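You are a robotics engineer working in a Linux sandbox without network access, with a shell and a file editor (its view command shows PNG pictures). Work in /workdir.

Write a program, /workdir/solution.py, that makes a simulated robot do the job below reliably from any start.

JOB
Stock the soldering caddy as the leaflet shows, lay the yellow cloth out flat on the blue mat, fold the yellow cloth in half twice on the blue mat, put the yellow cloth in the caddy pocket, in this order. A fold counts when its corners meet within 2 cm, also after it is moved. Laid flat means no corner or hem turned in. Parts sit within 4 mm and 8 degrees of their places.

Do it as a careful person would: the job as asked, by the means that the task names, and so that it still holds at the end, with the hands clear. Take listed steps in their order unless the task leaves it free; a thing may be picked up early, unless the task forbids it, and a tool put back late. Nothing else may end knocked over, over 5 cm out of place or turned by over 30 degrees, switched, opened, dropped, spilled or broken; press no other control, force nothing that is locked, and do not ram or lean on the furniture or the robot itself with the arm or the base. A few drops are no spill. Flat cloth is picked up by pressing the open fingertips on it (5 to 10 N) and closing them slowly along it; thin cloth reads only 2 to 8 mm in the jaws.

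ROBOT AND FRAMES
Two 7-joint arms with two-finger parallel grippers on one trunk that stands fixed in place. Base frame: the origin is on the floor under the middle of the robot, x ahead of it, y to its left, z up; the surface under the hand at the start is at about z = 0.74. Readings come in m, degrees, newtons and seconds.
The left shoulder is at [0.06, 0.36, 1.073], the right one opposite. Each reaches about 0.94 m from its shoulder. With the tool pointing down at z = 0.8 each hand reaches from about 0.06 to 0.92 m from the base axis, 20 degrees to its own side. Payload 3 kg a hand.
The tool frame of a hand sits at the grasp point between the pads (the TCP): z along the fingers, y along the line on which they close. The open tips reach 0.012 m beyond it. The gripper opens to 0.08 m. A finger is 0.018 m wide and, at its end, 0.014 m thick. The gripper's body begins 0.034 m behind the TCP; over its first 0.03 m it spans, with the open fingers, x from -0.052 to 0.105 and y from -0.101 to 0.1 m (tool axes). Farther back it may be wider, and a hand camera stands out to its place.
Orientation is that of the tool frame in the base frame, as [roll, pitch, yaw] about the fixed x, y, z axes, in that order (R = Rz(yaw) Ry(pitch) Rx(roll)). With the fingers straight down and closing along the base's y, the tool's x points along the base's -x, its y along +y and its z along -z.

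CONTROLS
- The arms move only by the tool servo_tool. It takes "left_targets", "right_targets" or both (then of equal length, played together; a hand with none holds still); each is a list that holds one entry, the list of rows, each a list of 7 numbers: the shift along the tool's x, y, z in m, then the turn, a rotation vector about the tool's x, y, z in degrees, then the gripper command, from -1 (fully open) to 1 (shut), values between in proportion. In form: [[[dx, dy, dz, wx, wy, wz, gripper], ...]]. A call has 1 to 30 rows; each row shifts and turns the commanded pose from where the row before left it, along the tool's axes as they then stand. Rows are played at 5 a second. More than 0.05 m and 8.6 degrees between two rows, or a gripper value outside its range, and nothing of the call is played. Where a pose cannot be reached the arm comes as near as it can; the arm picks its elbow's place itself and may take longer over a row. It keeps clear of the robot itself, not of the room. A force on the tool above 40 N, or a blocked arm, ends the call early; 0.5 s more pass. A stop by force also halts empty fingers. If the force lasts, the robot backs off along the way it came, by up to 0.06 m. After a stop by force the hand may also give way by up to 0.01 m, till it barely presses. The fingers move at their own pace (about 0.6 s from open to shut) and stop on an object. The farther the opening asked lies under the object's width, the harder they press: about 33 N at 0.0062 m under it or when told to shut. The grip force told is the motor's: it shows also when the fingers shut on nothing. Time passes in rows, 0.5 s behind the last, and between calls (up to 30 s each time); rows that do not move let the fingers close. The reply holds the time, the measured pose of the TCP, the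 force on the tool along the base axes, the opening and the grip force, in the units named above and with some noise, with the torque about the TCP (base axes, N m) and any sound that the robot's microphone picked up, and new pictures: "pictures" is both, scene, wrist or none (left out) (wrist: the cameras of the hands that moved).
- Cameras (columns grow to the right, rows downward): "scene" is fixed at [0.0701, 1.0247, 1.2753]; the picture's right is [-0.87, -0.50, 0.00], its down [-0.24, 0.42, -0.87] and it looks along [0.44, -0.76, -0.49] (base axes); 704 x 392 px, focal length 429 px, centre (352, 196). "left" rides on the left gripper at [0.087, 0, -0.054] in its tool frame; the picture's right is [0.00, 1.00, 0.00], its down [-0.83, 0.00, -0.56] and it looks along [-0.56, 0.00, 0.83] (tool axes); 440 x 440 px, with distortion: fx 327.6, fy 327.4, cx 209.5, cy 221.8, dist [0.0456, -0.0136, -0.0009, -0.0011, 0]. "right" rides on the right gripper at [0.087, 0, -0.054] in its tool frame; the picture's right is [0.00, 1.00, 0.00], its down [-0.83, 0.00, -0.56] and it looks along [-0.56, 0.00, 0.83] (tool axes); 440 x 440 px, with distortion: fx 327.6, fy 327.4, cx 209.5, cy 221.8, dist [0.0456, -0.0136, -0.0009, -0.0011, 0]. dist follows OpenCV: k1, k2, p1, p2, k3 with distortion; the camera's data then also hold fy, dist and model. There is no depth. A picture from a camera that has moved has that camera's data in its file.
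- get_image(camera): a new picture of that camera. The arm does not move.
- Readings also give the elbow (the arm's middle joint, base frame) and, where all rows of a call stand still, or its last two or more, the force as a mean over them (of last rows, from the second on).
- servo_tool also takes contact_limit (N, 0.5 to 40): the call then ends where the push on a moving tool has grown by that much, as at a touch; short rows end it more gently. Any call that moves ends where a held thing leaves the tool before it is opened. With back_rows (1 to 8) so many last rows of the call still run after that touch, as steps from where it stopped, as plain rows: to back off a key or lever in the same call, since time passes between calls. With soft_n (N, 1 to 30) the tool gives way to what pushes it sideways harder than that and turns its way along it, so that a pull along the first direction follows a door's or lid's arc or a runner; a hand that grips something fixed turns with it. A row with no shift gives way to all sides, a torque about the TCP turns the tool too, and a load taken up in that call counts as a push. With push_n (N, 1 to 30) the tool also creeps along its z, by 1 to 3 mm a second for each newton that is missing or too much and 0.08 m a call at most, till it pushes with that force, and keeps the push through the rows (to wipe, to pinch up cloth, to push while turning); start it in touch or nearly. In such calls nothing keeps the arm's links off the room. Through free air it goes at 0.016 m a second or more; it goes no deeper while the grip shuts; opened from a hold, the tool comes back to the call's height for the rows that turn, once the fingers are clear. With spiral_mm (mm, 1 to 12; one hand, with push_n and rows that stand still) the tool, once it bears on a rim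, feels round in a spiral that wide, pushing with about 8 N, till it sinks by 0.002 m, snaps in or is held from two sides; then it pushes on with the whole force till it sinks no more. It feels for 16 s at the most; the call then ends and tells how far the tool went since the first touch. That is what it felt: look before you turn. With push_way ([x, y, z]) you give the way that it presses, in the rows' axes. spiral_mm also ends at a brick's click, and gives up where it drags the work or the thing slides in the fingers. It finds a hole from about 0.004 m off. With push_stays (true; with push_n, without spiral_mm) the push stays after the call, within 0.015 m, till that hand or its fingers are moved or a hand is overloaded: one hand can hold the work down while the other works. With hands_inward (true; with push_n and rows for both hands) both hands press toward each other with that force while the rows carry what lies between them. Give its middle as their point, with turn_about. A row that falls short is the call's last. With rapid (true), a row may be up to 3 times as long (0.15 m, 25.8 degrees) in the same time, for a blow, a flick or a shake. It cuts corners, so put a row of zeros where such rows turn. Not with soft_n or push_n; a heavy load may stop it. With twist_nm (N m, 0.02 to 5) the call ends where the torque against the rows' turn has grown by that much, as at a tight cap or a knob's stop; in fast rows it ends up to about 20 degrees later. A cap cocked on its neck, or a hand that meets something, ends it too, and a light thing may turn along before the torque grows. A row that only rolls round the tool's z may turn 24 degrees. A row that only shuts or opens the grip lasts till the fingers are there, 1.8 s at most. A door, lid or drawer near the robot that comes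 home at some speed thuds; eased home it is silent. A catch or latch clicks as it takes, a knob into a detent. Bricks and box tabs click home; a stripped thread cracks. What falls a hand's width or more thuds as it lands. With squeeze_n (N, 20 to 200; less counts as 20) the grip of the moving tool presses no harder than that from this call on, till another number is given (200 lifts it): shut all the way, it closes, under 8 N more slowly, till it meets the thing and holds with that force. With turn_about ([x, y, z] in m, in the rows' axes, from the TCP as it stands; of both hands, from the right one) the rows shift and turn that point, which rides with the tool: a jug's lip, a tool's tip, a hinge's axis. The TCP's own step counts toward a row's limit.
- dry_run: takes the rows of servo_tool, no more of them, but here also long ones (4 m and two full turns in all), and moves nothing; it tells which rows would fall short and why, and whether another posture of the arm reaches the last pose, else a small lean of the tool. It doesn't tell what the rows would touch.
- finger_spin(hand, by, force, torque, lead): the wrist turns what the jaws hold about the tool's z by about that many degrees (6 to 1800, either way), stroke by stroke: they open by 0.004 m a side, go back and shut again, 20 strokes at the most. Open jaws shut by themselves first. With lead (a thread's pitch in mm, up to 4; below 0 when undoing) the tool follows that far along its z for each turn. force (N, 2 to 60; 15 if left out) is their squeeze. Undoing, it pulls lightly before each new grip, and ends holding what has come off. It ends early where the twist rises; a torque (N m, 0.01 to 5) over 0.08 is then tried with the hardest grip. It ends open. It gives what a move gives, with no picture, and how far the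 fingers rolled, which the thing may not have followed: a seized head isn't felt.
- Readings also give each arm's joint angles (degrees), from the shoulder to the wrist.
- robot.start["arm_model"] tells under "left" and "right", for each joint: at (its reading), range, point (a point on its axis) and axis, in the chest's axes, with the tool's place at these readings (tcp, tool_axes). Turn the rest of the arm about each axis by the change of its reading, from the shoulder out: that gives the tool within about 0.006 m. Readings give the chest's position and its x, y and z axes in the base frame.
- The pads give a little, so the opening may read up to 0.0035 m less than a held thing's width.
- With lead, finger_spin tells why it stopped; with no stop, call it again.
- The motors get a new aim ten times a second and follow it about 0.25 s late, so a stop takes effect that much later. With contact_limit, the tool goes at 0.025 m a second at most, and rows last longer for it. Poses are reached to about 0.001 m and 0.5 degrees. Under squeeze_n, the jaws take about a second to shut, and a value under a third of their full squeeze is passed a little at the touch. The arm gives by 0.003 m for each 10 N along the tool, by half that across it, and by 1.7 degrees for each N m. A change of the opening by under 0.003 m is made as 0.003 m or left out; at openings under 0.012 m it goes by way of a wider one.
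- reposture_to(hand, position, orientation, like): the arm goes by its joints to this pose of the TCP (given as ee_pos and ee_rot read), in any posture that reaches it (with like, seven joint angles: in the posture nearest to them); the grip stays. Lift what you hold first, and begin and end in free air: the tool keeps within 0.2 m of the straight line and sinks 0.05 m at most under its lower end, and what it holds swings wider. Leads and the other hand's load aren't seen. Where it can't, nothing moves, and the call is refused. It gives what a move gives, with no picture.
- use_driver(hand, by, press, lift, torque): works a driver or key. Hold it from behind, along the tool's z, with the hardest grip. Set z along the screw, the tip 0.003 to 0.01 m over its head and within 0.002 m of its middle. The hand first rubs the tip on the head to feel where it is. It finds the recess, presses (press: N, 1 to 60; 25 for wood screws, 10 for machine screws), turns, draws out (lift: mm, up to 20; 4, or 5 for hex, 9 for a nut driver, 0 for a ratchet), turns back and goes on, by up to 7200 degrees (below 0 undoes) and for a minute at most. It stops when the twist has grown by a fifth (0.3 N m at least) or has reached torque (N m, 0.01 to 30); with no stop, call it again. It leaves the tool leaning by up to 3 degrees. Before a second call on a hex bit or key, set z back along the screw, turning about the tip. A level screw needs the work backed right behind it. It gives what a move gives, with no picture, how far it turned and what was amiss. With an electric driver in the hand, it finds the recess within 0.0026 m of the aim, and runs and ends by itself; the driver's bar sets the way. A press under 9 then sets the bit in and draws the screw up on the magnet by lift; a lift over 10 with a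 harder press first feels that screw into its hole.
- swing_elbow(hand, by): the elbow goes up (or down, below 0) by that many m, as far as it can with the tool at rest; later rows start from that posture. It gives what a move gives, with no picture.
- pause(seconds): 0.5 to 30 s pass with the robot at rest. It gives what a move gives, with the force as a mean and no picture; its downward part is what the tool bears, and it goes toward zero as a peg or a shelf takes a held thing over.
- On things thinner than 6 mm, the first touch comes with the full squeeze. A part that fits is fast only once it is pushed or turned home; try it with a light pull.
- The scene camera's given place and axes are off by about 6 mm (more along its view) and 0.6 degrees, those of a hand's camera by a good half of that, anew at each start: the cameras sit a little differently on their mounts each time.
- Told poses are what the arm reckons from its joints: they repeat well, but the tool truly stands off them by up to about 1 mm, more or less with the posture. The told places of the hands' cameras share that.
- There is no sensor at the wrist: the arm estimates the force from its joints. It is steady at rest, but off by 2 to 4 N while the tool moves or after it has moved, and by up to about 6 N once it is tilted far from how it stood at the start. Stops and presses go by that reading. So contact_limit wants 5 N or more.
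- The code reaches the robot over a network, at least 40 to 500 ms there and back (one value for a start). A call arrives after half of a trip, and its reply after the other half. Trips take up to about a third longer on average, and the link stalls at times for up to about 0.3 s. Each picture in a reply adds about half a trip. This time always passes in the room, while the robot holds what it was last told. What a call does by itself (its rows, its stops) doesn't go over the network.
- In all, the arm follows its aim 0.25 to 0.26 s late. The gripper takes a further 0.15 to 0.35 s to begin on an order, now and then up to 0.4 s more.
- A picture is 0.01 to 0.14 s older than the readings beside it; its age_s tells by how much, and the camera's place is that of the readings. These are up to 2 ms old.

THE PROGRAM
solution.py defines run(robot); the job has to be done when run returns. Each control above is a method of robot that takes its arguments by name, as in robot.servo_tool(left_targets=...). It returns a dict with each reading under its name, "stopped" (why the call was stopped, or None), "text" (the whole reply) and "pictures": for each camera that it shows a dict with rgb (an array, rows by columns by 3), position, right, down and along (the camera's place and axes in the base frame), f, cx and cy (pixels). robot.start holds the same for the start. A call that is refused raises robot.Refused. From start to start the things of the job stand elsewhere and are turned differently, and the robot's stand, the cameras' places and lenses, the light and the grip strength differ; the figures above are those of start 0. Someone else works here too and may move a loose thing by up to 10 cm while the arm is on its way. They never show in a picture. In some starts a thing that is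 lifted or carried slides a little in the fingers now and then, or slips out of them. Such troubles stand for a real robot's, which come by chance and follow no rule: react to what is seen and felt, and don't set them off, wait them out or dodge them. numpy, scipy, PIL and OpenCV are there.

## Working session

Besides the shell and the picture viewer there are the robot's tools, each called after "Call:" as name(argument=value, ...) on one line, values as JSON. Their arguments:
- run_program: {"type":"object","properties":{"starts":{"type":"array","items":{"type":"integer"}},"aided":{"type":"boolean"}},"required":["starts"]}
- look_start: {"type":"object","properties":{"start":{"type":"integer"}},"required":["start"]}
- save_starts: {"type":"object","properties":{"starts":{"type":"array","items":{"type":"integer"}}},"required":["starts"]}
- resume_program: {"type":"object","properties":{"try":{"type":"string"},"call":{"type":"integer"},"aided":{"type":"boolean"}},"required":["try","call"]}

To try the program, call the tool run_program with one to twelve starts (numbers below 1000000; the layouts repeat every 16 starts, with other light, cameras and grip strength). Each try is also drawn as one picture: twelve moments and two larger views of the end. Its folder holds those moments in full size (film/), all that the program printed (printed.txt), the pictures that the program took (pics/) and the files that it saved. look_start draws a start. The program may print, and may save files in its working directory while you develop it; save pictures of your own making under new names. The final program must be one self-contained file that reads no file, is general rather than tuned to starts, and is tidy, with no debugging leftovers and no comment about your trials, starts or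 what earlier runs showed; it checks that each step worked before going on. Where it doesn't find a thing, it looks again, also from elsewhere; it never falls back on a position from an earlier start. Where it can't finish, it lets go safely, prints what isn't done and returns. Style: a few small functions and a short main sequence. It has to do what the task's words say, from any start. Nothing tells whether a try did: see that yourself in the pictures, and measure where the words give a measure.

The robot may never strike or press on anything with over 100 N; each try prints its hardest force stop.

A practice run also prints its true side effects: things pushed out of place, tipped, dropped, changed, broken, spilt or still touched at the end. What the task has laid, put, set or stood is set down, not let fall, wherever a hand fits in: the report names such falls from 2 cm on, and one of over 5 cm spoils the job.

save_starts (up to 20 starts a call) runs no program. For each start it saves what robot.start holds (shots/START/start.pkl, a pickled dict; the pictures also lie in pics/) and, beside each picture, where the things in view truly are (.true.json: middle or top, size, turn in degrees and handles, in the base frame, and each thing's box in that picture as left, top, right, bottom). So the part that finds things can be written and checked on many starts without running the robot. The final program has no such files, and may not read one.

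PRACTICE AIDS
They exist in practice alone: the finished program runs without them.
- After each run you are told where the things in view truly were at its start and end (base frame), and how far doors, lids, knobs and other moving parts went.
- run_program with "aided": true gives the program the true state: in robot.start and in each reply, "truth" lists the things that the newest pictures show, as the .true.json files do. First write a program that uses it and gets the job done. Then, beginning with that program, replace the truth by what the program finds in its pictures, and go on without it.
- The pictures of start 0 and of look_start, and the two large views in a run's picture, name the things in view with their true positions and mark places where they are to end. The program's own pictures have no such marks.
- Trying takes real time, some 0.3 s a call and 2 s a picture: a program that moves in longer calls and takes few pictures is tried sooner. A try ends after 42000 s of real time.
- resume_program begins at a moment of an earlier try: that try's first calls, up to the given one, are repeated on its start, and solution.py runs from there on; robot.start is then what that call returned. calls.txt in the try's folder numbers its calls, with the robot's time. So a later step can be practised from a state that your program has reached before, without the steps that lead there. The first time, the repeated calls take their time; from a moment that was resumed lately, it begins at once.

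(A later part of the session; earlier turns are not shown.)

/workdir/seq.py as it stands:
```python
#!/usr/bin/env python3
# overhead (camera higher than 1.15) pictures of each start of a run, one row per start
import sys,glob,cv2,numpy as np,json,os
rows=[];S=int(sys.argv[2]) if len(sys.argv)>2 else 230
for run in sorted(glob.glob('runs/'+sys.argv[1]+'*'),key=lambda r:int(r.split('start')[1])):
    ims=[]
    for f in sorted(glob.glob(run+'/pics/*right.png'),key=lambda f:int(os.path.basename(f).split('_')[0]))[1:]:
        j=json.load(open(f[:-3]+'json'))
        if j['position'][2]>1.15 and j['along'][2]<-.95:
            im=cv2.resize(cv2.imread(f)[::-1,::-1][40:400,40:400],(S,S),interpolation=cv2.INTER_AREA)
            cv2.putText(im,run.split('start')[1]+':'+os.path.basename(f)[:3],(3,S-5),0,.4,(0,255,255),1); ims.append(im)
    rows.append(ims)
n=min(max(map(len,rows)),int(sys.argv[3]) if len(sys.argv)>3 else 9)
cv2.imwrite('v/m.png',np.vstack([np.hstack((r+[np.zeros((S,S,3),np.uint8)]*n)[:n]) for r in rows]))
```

View /workdir/v/m.png

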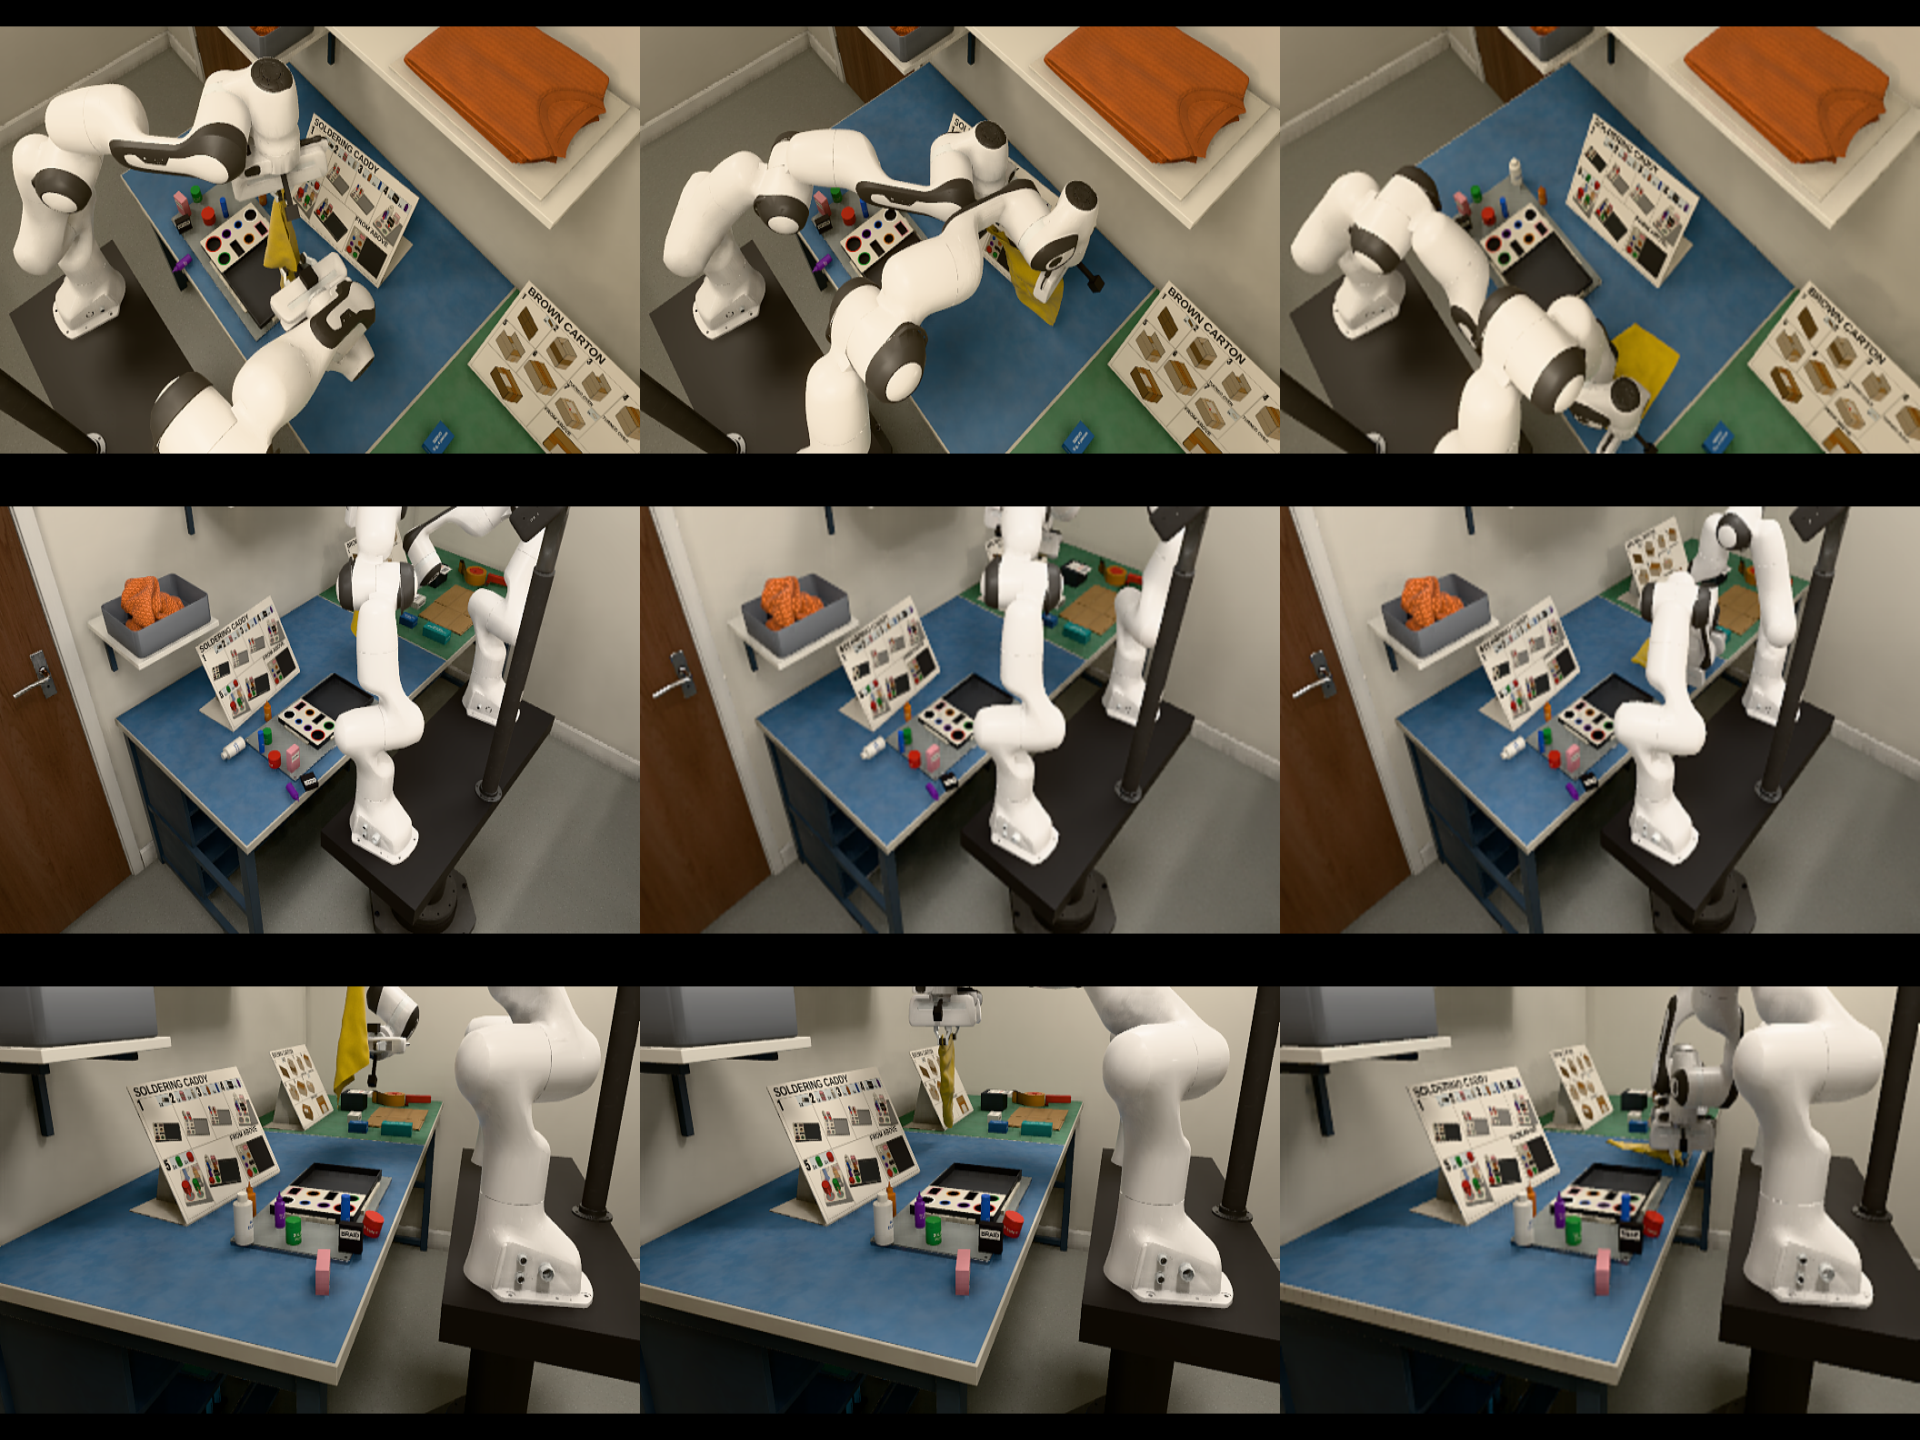

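```bash
cd /workdir; cat exp/e4.py; ./seq.py 006 300 6
```

```text
L=.30; MAT=.74
def at(xy,z): return np.array([xy[0],xy[1],MAT+z])
def resample(o,step=.002):
    o=np.r_[o,o[:1]]; s=np.r_[0,np.cumsum(np.linalg.norm(np.diff(o,axis=0),axis=1))]
    t=np.arange(0,s[-1],step); o=np.c_[np.interp(t,s,o[:,0]),np.interp(t,s,o[:,1])]
    area=np.sum(o[:,0]*np.roll(o[:,1],-1)-o[:,1]*np.roll(o[:,0],-1))/2
    return (o if area>0 else o[::-1]),abs(area)
def tips(o):
    a=np.roll(o,16,0)-o; b=np.roll(o,-16,0)-o
    ang=np.degrees(np.arctan2(b[:,0]*a[:,1]-b[:,1]*a[:,0],(a*b).sum(1)))%360
    idx=np.nonzero((ang==ndimage.minimum_filter1d(ang,15,mode='wrap'))&(ang<155))[0]
    return [(o[i],ang[i],unit(unit(a[i])+unit(b[i]))) for i in idx]
def reach(h,p):
    return .27<np.linalg.norm(p-SHOULDER[h])<.80
def edges(o,left_axis):
    T=tips(o); out=[]
    for (p,a,_),(q,b,_) in itertools.permutations(T,2):
        l=np.linalg.norm(q-p); e=(q-p)/l; n=np.array([-e[1],e[0]])
        bulge=-((o-p)@n).min()
        if not .22<l<.37 or bulge>.035: continue
        cost=abs(l-L)/.02+max(a-90,(90-a)/3)/20+max(b-90,(90-b)/3)/20+bulge/.015
        P,Q=p+e*.018+n*.012,q-e*.018+n*.012
        if (P-Q)@left_axis<0: P,Q=Q,P
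        if reach('left',P) and reach('right',Q): out.append((cost,P,Q,n,l,a,b))
    return sorted(out,key=lambda x:x[0])
def pinch(rig,grips):
    rig.move(speed=.24,**{h:[(at(p,.1),tool(y),.05),(at(p,.022),None)] for h,(p,y) in grips.items()})
    rig.play({h:[(*rig.pose(h),j) for j in np.r_[[-.25]*4,np.linspace(-.25,1,8)[1:]]] for h in grips},push_n=8,pictures='wrist')
    for h in grips: say(rig,'shut',h)
    return all(rig.width(h)>.001 for h in grips)
def look(rig,B):
    ways=dict(right=B['over']+(.08,))
    ways['left']=(at([B['x0']+.2,B['ye']+.2],.3),tool(-60),.08)
    rig.move(speed=.24,**ways); rig.now=rig.now|{}
    r=rig.robot.get_image(camera='right'); 
    if 'truth' in r: rig.now['truth']=r['truth']
    cl(rig,'state')
    return resample(cloth_outline(View(r['pictures']['right'])))
def let_go(rig,hands,d):
    rig.grip(.02,hands)
    rig.move(**{h:[(rig.pose(h)[0]+[*d*.02,.004],None),(rig.pose(h)[0]+[*d*.03,.08],None)] for h in hands})
def sweep(rig,B,p,inw):
    g=p+inw*.014
    if not pinch(rig,{'right':(g,nearest(heading(inw)+90,easy_yaw('right',g)-25,180))}): return let_go(rig,['right'],inw*0)
    a=np.array([B['x0']+.05,B['ye']-.04]); b=np.array([B['x0']+.40,B['ye']-.33]); d=unit(b-a)
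    rig.move(right=[(at(g,.2),None),(at(a,.42),tool(heading(d)+90)),(at(b-d*.04,.04),None),(at(b,.022),None)],speed=.2)
    say(rig,'swept'); let_go(rig,['right'],d)
def spread(rig,B,P,Q,n):
    u=B['u']; v=np.array([-u[1],u[0]]); e=heading(P-Q); half=np.linalg.norm(P-Q)/2
    if not pinch(rig,{'left':(P,e-180),'right':(Q,e)}): return let_go(rig,['left','right'],u*0)
    near=B['corner']-v*L/2+u*.022; m0=(P+Q)/2; e1=heading(v); far=near+u*.27
    path=[(m0+n*.03,.12,e)]+[(m0+(far-m0)*s,.12+.23*min(1,s*1.5),e+(e1-e)*s) for s in (.33,.66,1)]+[(far+u*.02,.31,e1),(near+u*.03,.04,e1),(near,.02,e1)]
    rig.move(speed=.18,left=[(at(m+toward(a)*half,z),tool(a-180)) for m,z,a in path],right=[(at(m-toward(a)*half,z),tool(a)) for m,z,a in path],pictures='wrist')
    say(rig,'spread'); say(rig,'spread','left'); let_go(rig,['left','right'],-u)
def run(robot):
    rig=Rig(robot)
    allt={t['name']:t for t in robot.start['truth']}
    bx,by,_=allt['caddy board']['centre']; x0=bx-.185; ye=by-.25
    B=dict(x0=x0,ye=ye,over=cam_pose([x0+.25,ye-.2,1.22],0,34),u=toward(12),corner=np.array([x0+.025,ye-.095]))
    sweeps=0
    for k in range(6):
        o,area=look(rig,B); E=edges(o,toward(125)); log('area',area/L**2,[(round(e[0],1),round(e[4],3),round(e[5]),round(e[6])) for e in E[:3]])
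        if area>.97*L**2: break
        if k==5: break
        if E and E[0][0]<6:
            log('SPREAD',E[0][1],E[0][2]); spread(rig,B,*E[0][1:4])
        else:
            m=o.mean(0); T=[t for t in tips(o) if reach('right',t[0])]
            end=np.array([x0+.40,ye-.33])
            p,a,inw=max(T,key=(lambda t: np.linalg.norm(t[0]-end)-t[1]*.0005) if sweeps else (lambda t: np.linalg.norm(t[0]-m)-abs(t[1]-85)*.001))
            log('SWEEP',p,a); sweep(rig,B,p,inw); sweeps+=1
    say(rig,'end')
```

View /workdir/v/m.png

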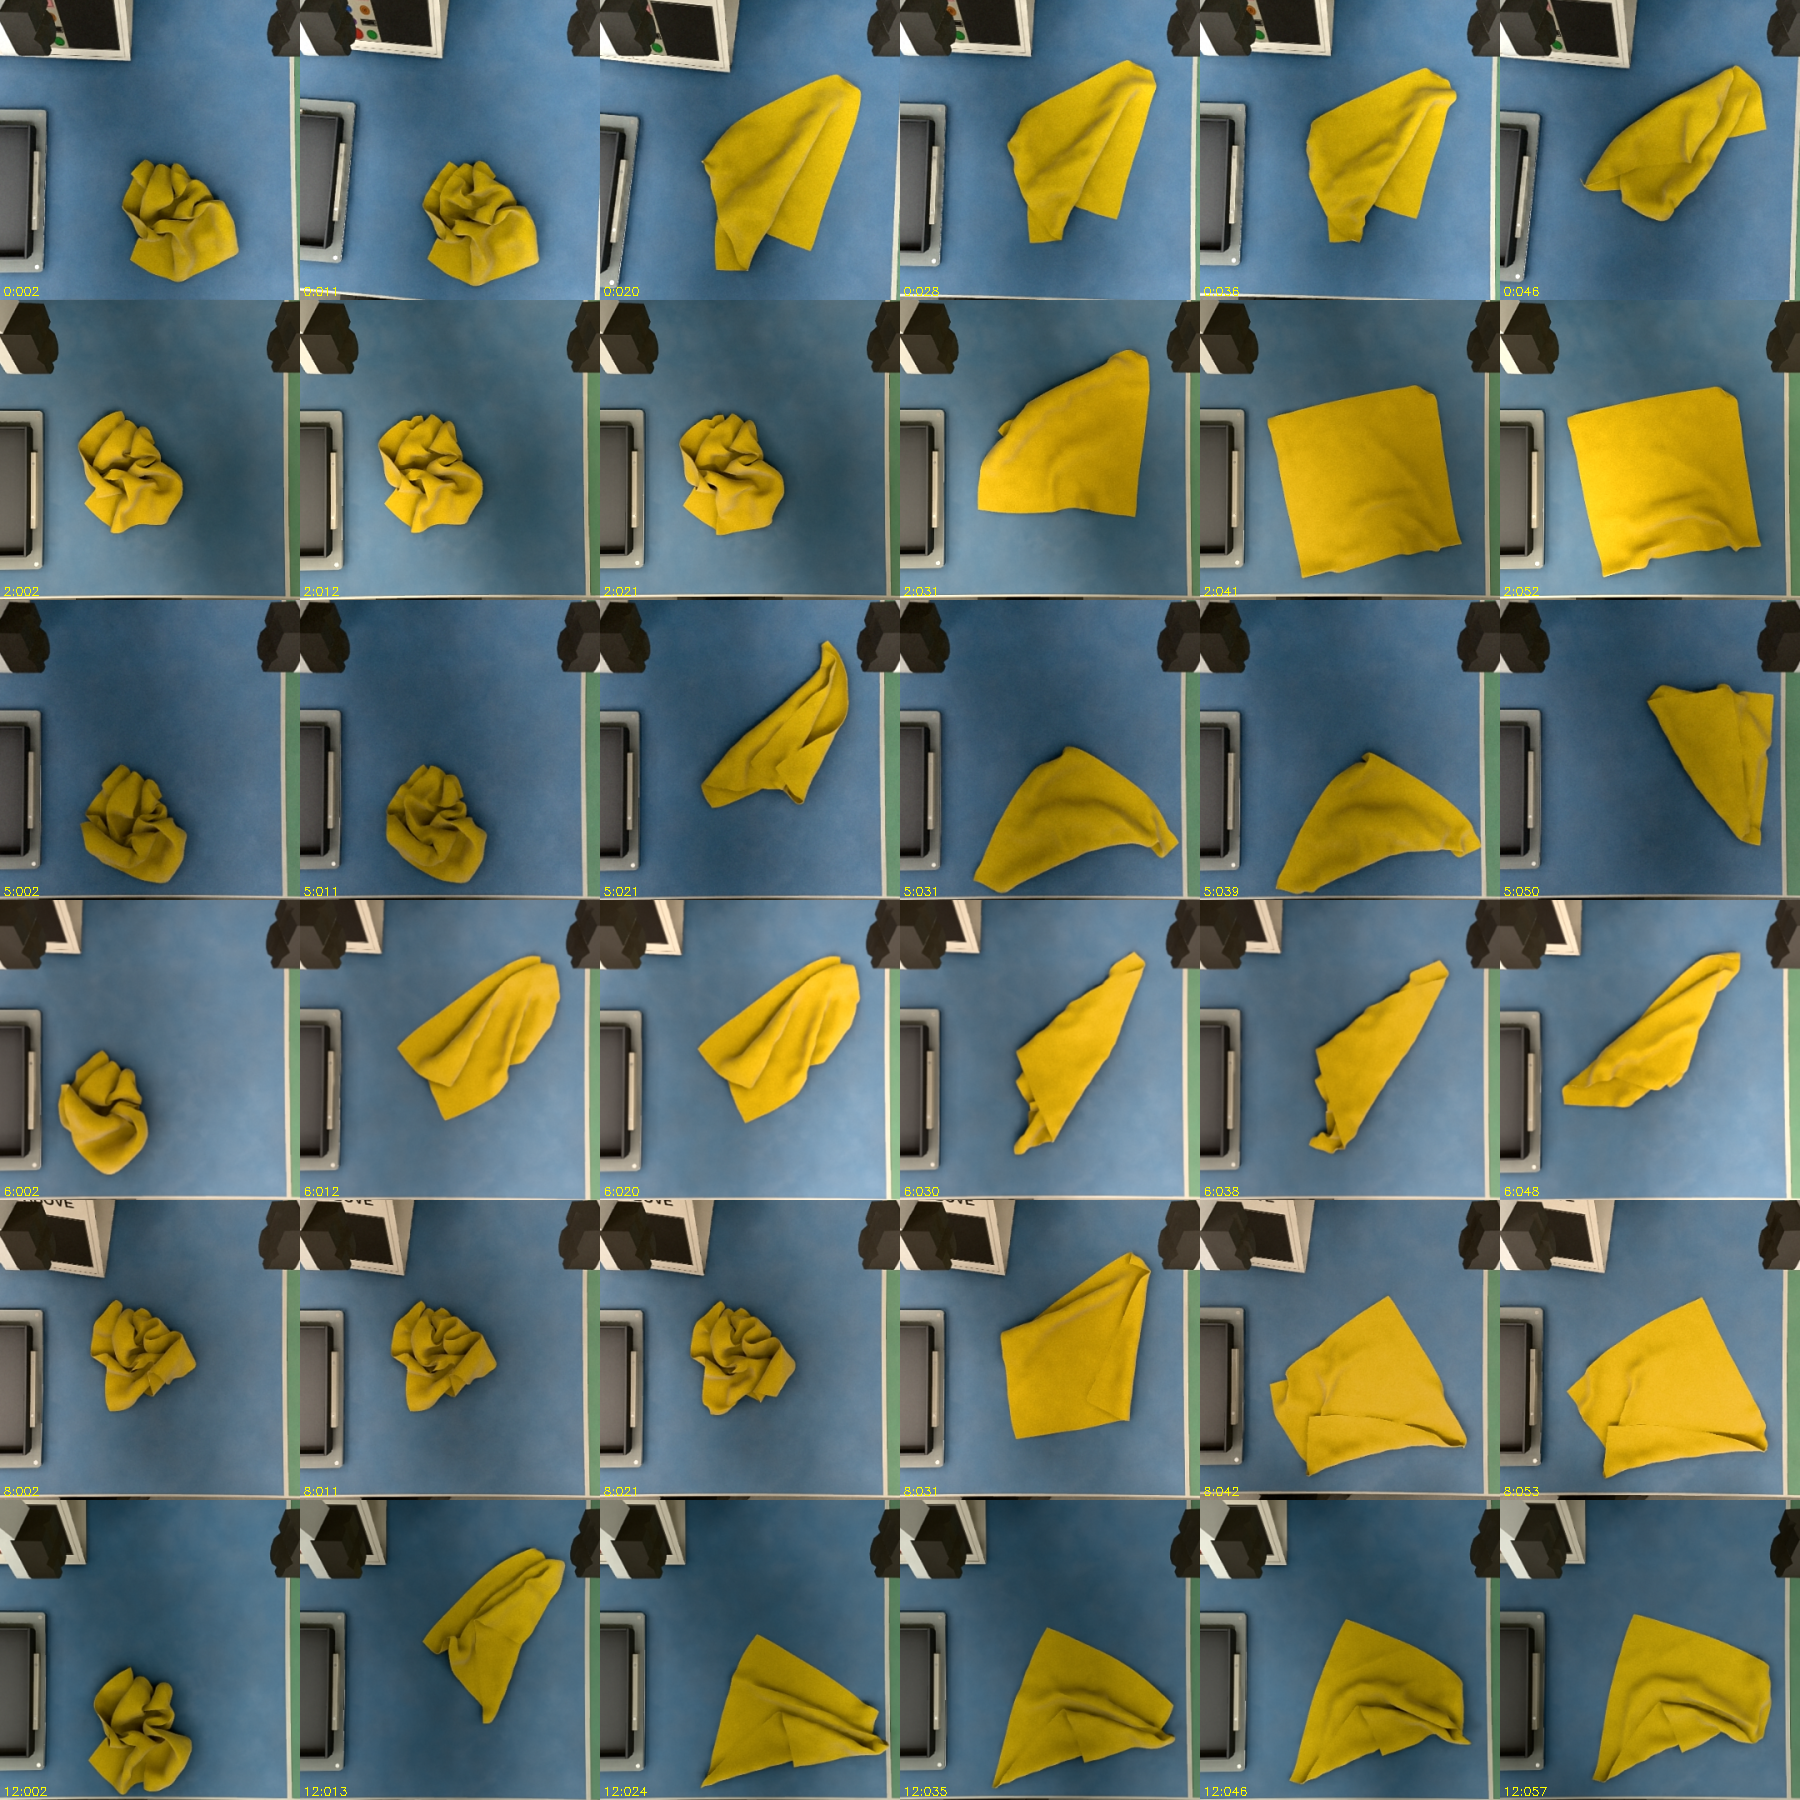

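```bash
cd /workdir && ls shots/0 shots/0/pics; python3 -c "
import json,glob,numpy as np
for s in range(16):
    T={}
    for f in glob.glob(f'shots/{s}/**/*.true.json',recursive=True):
        d=json.load(open(f)); d=d if isinstance(d,list) else d.get('things',d)
        for t in d: T[t['name']]=t
    if s==0:
        print(list(T)); print([ (k,v) for k,v in T.items() if 'leaflet' in k or 'cloth' in k])
    b=T['caddy board']['centre']; x0=b[0]-.185; ye=b[1]-.25
    out=[]
    for k,v in T.items():
        c=v.get('centre') or v.get('top')
        if c and (('leaflet' in k and c[1]>ye-.5) or k=='yellow cloth'): out.append((k[:12],np.round([c[0]-x0,c[1]-ye],3).tolist(),v.get('size'),v.get('yaw') or v.get('turn')))
    g=[(round(v['centre'][1]+max(v['size'][:2])/2-ye,2),k) for k,v in T.items() if 'centre' in v and v['centre'][1]<ye-.42 and 'mat' not in k and 'size' in v and v['centre'][0]<x0+.5]
    print(s,round(x0,3),round(ye,3),'rL far-left %.2f'%np.hypot(x0+.29-.06,ye-.05-.36),out,max(g) if g else '')
"
```

```text
shots/0:
pics
start.pkl

shots/0/pics:
000_left.json
000_left.png
000_left.true.json
000_right.json
000_right.png
000_right.true.json
000_scene.json
000_scene.png
000_scene.true.json
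['cleaner bottle', 'flux bottle', 'solder paste jar', 'solder tube', 'tip tinner pot', 'solder mask bottle', 'swab box', 'braid box', 'yellow cloth', 'blue mat', 'caddy pocket', 'soldering caddy', 'caddy board', 'caddy leaflet']
[('yellow cloth', {'name': 'yellow cloth', 'centre': [0.544, -0.3, 0.756], 'corners': [[0.467, -0.223, 0.741], [0.486, -0.403, 0.749], [0.624, -0.31, 0.746], [0.612, -0.225, 0.764]], 'top_z': 0.791, 'own_corners': [[0.636, -0.247, 0.742], [0.602, -0.327, 0.741], [0.504, -0.332, 0.741], [0.467, -0.223, 0.741]], 'lies_open': 0.32}), ('caddy leaflet', {'name': 'caddy leaflet', 'centre': [0.909, -0.014, 0.873], 'size': [0.42, 0.193, 0.265], 'yaw': -92.0, 'tilt': 0, 'foot_top_z': [0.74, 1.005], 'box': [-27, 282, 145, 458]})]
0 0.4 -0.08 rL far-left 0.80 [('yellow cloth', [0.144, -0.22], None, None), ('caddy leafle', [0.509, 0.066], [0.42, 0.193, 0.265], -92.0)] 
1 0.35 0.02 rL far-left 0.70 [('yellow cloth', [0.242, -0.161], None, None), ('caddy leafle', [0.521, 0.142], [0.42, 0.193, 0.265], -104.0)] 
2 0.35 0.07 rL far-left 0.67 [('yellow cloth', [0.215, -0.148], None, None), ('caddy leafle', [0.512, 0.262], [0.42, 0.193, 0.265], -91.0)] 
3 0.3 -0.08 rL far-left 0.72 [('yellow cloth', [0.147, -0.174], None, None), ('caddy leafle', [0.493, 0.078], [0.42, 0.193, 0.265], -83.0)] 
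4 0.25 -0.03 rL far-left 0.65 [('yellow cloth', [0.191, -0.161], None, None)] 
5 0.3 -0.08 rL far-left 0.72 [('yellow cloth', [0.123, -0.163], None, None), ('caddy leafle', [0.521, 0.231], [0.42, 0.193, 0.265], -98.0)] 
6 0.35 -0.13 rL far-left 0.79 [('yellow cloth', [0.148, -0.11], None, None), ('caddy leafle', [0.52, 0.14], [0.42, 0.193, 0.265], -92.0)] 
7 0.3 -0.08 rL far-left 0.72 [('yellow cloth', [0.239, -0.151], None, None), ('caddy leafle', [0.512, 0.09], [0.42, 0.193, 0.265], -83.0)] 
8 0.25 -0.03 rL far-left 0.65 [('yellow cloth', [0.246, -0.172], None, None), ('caddy leafle', [0.501, 0.09], [0.42, 0.193, 0.265], -98.0)] 
9 0.3 -0.08 rL far-left 0.72 [('yellow cloth', [0.24, -0.177], None, None), ('caddy leafle', [0.505, 0.3], [0.42, 0.193, 0.265], -83.0)] 
10 0.3 -0.13 rL far-left 0.76 [('yellow cloth', [0.163, -0.114], None, None), ('caddy leafle', [0.507, 0.259], [0.42, 0.193, 0.265], -93.0)] 
11 0.35 -0.03 rL far-left 0.73 [('yellow cloth', [0.189, -0.203], None, None), ('caddy leafle', [0.487, 0.254], [0.42, 0.193, 0.265], -91.0)] 
12 0.3 -0.08 rL far-left 0.72 [('yellow cloth', [0.119, -0.167], None, None), ('caddy leafle', [0.5, 0.142], [0.42, 0.193, 0.265], -90.0)] 
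13 0.35 -0.08 rL far-left 0.76 [('yellow cloth', [0.217, -0.111], None, None), ('caddy leafle', [0.521, 0.247], [0.42, 0.193, 0.265], -91.0)] 
14 0.3 -0.08 rL far-left 0.72 [('yellow cloth', [0.204, -0.166], None, None), ('caddy leafle', [0.509, 0.264], [0.42, 0.193, 0.265], -88.0)] 
15 0.25 -0.08 rL far-left 0.69 [('yellow cloth', [0.135, -0.134], None, None), ('caddy leafle', [0.508, 0.261], [0.42, 0.193, 0.265], -86.0)] 
```

```bash
cd /workdir
python3 -c "
import json,glob
d=json.load(open('shots/0/pics/000_scene.true.json')); d=d if isinstance(d,list) else d.get('things',d)
for t in d:
    if t['name'] in ('blue mat','caddy pocket','soldering caddy','caddy board'): print(t)
"
cat > src/a_core.py <<'E'
import itertools

import cv2
import numpy as np
from scipy import ndimage
from scipy.optimize import least_squares
from scipy.spatial.transform import Rotation

HANDS = ("left", "right")
SHOULDER = {"left": np.array([0.06, 0.36, 1.073]), "right": np.array([0.06, -0.36, 1.073])}
LENS = np.array([0.087, 0.0, -0.054])
UP = np.array([0.0, 0.0, 1.0])
DOWN = np.diag([-1.0, 1.0, -1.0])
MAT = 0.74


# ---------------------------------------------------------------- geometry

def unit(v):
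    return np.asarray(v, float) / max(np.linalg.norm(v), 1e-12)


def norm(v):
    return np.linalg.norm(v, axis=-1)


def turn(axis, degrees):
    return Rotation.from_rotvec(unit(axis) * degrees, degrees=True).as_matrix()


def heading(v):
    return np.degrees(np.arctan2(v[1], v[0]))


def toward(degrees):
    return np.array([np.cos(np.radians(degrees)), np.sin(np.radians(degrees))])


def across(v):
    """The level vector a quarter turn to the left of v."""
    return np.array([-v[1], v[0]])


def nearest(angle, to, period=360):
    return to + (angle - to + period / 2) % period - period / 2


def above(xy, height):
    return np.array([xy[0], xy[1], MAT + height])


def tool(yaw=0.0, pitch=0.0):
    """Fingers down and turned by yaw; a pitch above 0 swings the tips to the camera's side."""
    return turn(UP, yaw) @ turn([0, 1, 0], pitch) @ DOWN


def leaned(R, way, degrees):
    """R with the fingertips swung toward a level direction."""
    return turn([way[1], -way[0], 0], degrees) @ R


def easy_yaw(hand, p):
    """The yaw at which the last wrist joint is in the middle of its range."""
    return heading(p[:2] - SHOULDER[hand][:2]) + (-45 if hand == "left" else 45)


def reach_left(hand, p, R=DOWN):
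    """How far inside the arm's reach a pose lies (below 0: outside)."""
    wrist = p - 0.21 * R[:, 2] - SHOULDER[hand]
    return min(0.718 - np.hypot(norm(wrist[:2]) - 0.088, wrist[2]), norm(wrist[:2]) - 0.262)


def in_reach(hand, p, R):
    """The pose, leaned as little as the arm needs to get there."""
    out = unit(p[:2] - SHOULDER[hand][:2])
    tries = [leaned(R, out, lean) for lean in sorted(range(-30, 42, 2), key=abs)]
    return p, next((S for S in tries if reach_left(hand, p, S) > 0.004), R)


# ---------------------------------------------------------------- moving

def split(hand, p, R):
    """A pose as place, lean and yaw, in which straight paths stay clear of the wrist's limits."""
    axis = np.cross(-UP, R[:, 2])
    lean = unit(axis) * np.degrees(np.arctan2(norm(axis), -R[2, 2]))
    flat = Rotation.from_rotvec(-lean, degrees=True).as_matrix() @ R @ DOWN
    return np.r_[p, lean[:2], nearest(heading(flat[:, 0]), easy_yaw(hand, p))]


def join(a):
    return a[:3], Rotation.from_rotvec([a[3], a[4], 0], degrees=True).as_matrix() @ tool(a[5])


class Rig:
    """The robot, moved by poses in the base frame."""

    def __init__(self, robot):
        self.robot, self.now = robot, robot.start
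        self.opening = {hand: min(self.width(hand), 0.08) for hand in HANDS}
        self.mount = {hand: np.zeros(6) for hand in HANDS}

    def pose(self, hand):
        angles = self.now[hand + "_ee_rot"]
        return np.array(self.now[hand + "_ee_pos"]), Rotation.from_euler("xyz", angles, degrees=True).as_matrix()

    def width(self, hand):
        return self.now[hand + "_grip_width"]

    def view(self, hand):
        reply = self.robot.get_image(camera=hand)
        note_truth(reply)  #DEV
        return View(reply["pictures"][hand], self.mount[hand])

    def rows(self, hand, track):
        (p, R), rows = self.pose(hand), []
        for q, S, opening in track:
            spin = Rotation.from_matrix(R.T @ S).as_rotvec(degrees=True)
            rows.append([float(v) for v in (*R.T @ (q - p), *spin, np.clip(1 - opening / 0.04, -1, 1))])
            p, R = q, S
        return [rows]

    def play(self, tracks, **options):
        """Plays one (place, axes, opening) per row and hand; tells why it was stopped, if it was."""
        rows = {hand + "_targets": self.rows(hand, track) for hand, track in tracks.items()}
        self.now = self.robot.servo_tool(**rows, **options)
        self.opening.update({hand: track[-1][2] for hand, track in tracks.items()})
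        if self.now["stopped"]: log("  STOP", self.now["t"], self.now["stopped"][:150])  #DEV
        return self.now["stopped"]

    def tracks(self, ways, speed):
        """Rows through each hand's goals (place, axes or None[, opening]), the hands keeping step."""
        at = {h: np.r_[split(h, *self.pose(h)), self.opening[h]] for h in ways}
        tracks = {h: [] for h in ways}
        for goals in zip(*ways.values()):
            to = {h: np.r_[np.r_[g[0], at[h][3:6]] if g[1] is None else split(h, *g[:2]), g[2] if g[2:] else at[h][6]]
                  for h, g in zip(ways, goals)}
            steps = max(max(norm((to[h] - at[h])[:3]) * 5 / speed, norm((to[h] - at[h])[3:6]) / 7, 1) for h in ways)
            for s, h in itertools.product(np.linspace(0, 1, int(np.ceil(steps)) + 1)[1:], ways):
                a = at[h] + s * (to[h] - at[h])
                tracks[h].append((*join(a), a[6]))
            at = to
        return tracks

    def move(self, ways, speed=0.2, **options):
        """Moves through the goals; tells why it was stopped, if it was."""
        ways = {hand: list(goals) for hand, goals in ways.items()}
        tracks = self.tracks(ways, speed)
        while any(tracks.values()):
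            if self.play({h: track[:30] for h, track in tracks.items()}, **options):
                return self.now["stopped"]
            tracks = {h: track[30:] for h, track in tracks.items()}
            if any(tracks.values()) and not all(self.is_at(h, *tracks[h][0][:2], 0.0499, 8.5) for h in tracks):
                back = self.tracks({h: [track[0]] for h, track in tracks.items()}, speed)
                tracks = {h: back[h] + tracks[h][1:] for h in tracks}
                log("  LAG", self.now["t"], len(back[next(iter(back))]))  #DEV

    def is_at(self, hand, p, R, gap=0.003, degrees=1.5):
        q, S = self.pose(hand)
        return norm(q - p) < gap and np.degrees(Rotation.from_matrix(S.T @ R).magnitude()) < degrees

    def go(self, ways, speed=0.24):
        """Moves through free air and makes up for what fell short; tells whether the hands got there."""
        ends = {h: [track[-1]] for h, track in self.tracks(ways, speed).items()}
        for attempt in range(3):
            if self.move(ends if attempt else ways, speed):
                return False
            if all(self.is_at(h, *ends[h][0][:2]) for h in ends):
                return True
            log("  SHORT", self.now["t"], {h: np.round(split(h, *self.pose(h)) - split(h, *ends[h][0][:2]), 3).tolist() for h in ends})  #DEV
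        return False

    def lift(self, hands, height):
        """Takes the hands straight up to at least this height over the mat."""
        self.move({h: [(np.maximum(self.pose(h)[0], [-9, -9, MAT + height]), None)] for h in hands})


E
cat > src/b_view.py <<'E'
# ---------------------------------------------------------------- seeing

class View:
    """A hand camera's picture; mount corrects the camera's told place (shift and turn, in its own axes)."""

    def __init__(self, shot, mount):
        self.rgb, self.shot = shot["rgb"], shot
        told = np.c_[shot["right"], shot["down"], shot["along"]]
        self.R = (Rotation.from_matrix(told) * Rotation.from_rotvec(mount[3:])).as_matrix()
        self.at = shot["position"] + told @ mount[:3]
        self.K = np.array([[shot["f"], 0, shot["cx"]], [0, shot.get("fy", shot["f"]), shot["cy"]], [0, 0, 1]])
        self.dist = np.array(shot.get("dist", np.zeros(5)), float)

    def pixels(self, points):
        c = (points - self.at) @ self.R
        x, y = (np.clip(c[..., i] / np.maximum(c[..., 2], 1e-6), -1.5, 1.5) for i in (0, 1))
        k1, k2, p1, p2, _ = self.dist
        r2 = x * x + y * y
        gain = 1 + r2 * (k1 + k2 * r2)
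        u = x * gain + 2 * p1 * x * y + p2 * (r2 + 2 * x * x)
        v = y * gain + p1 * (r2 + 2 * y * y) + 2 * p2 * x * y
        return np.stack([u * self.K[0, 0] + self.K[0, 2], v * self.K[1, 1] + self.K[1, 2]], -1)

    def rays(self, pixels):
        flat = cv2.undistortPoints(np.array(pixels, float).reshape(-1, 1, 2), self.K, self.dist)[:, 0]
        return np.c_[flat, np.ones(len(flat))] @ self.R.T

    def on_level(self, pixels, z):
        rays = self.rays(pixels)
        return self.at + rays * ((z - self.at[2]) / rays[:, 2:])


def camera_at(place, yaw=0.0, pitch=34.0):
    """The tool pose that puts the hand's camera at a place; at the usual pitch it looks straight down."""
    R = tool(yaw, pitch)
    return place - R @ LENS, R


def channels(view):
    return cv2.GaussianBlur(view.rgb.astype(np.float32), (0, 0), 0.7).transpose(2, 0, 1)


def yellow(view):
    r, g, b = channels(view)
    return (np.minimum(r, g) - b > 0.35 * r + 4) & (g > 0.62 * r) & (r > 0.9 * g)


def blue(view):
    r, g, b = channels(view)
    return (b > 1.15 * r + 3) & (g > r)


E
cat > exp/dbg.py <<'E'
import time as _time, os as _os
_T0=_time.time()
_LOG=open('log.txt','w')
try: START=int(_os.getcwd().split('start')[-1])
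except Exception: START=0
VAR=START//16
TRUTH={}
def log(*a):
    print(*[np.round(x,4).tolist() if isinstance(x,(np.ndarray,np.floating,float)) else x for x in a],file=_LOG,flush=True)
def note_truth(reply):
    for t in reply.get('truth') or []: TRUTH[t['name']]=t
def say(rig, tag, hands=HANDS):
    n=rig.now
    log(tag, 't',n['t'], 'real %.0f'%(_time.time()-_T0), *[f"| {h[0]} {n[h+'_ee_pos']} F {n[h+'_ft_force']} w {n[h+'_grip_width']}" for h in hands])
def cl(tag):
    c=TRUTH.get('yellow cloth')
    if c: log(tag,c['own_corners'],'open',c['lies_open'],'top',c['top_z'],{k:v for k,v in c.items() if k not in ('name','centre','corners','own_corners','lies_open','top_z','box')} or '')
E
cat build.sh seq.py; pwd
```

```text
{'name': 'blue mat', 'top': [0.795, 0.095, 0.74], 'size': [1.181, 0.79], 'yaw': 90.0}
{'name': 'caddy pocket', 'top': [0.585, 0.041, 0.754], 'size': [0.2, 0.202], 'yaw': -90.0}
{'name': 'soldering caddy', 'centre': [0.585, 0.104, 0.761], 'size': [0.336, 0.212, 0.022], 'yaw': -90.0, 'tilt': 0, 'foot_top_z': [0.75, 0.772], 'box': [288, 141, 417, 214]}
{'name': 'caddy board', 'centre': [0.585, 0.17, 0.75], 'size': [0.5, 0.27, 0.02], 'yaw': -90.0, 'tilt': 0, 'foot_top_z': [0.74, 0.76], 'box': [239, 145, 427, 254]}
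#!/bin/bash
cd /workdir; for f in "$@"; do cat $f; echo; echo; done > solution.py; python3 -m py_compile solution.py && wc -l solution.py
#!/usr/bin/env python3
# overhead (camera higher than 1.15) pictures of each start of a run, one row per start
import sys,glob,cv2,numpy as np,json,os
rows=[];S=int(sys.argv[2]) if len(sys.argv)>2 else 230
for run in sorted(glob.glob('runs/'+sys.argv[1]+'*'),key=lambda r:int(r.split('start')[1])):
    ims=[]
    for f in sorted(glob.glob(run+'/pics/*right.png'),key=lambda f:int(os.path.basename(f).split('_')[0]))[1:]:
        j=json.load(open(f[:-3]+'json'))
        if j['position'][2]>1.15 and j['along'][2]<-.95:
            im=cv2.resize(cv2.imread(f)[::-1,::-1][40:400,40:400],(S,S),interpolation=cv2.INTER_AREA)
            cv2.putText(im,run.split('start')[1]+':'+os.path.basename(f)[:3],(3,S-5),0,.4,(0,255,255),1); ims.append(im)
    rows.append(ims)
n=min(max(map(len,rows)),int(sys.argv[3]) if len(sys.argv)>3 else 9)
cv2.imwrite('v/m.png',np.vstack([np.hstack((r+[np.zeros((S,S,3),np.uint8)]*n)[:n]) for r in rows]))
/workdir
```

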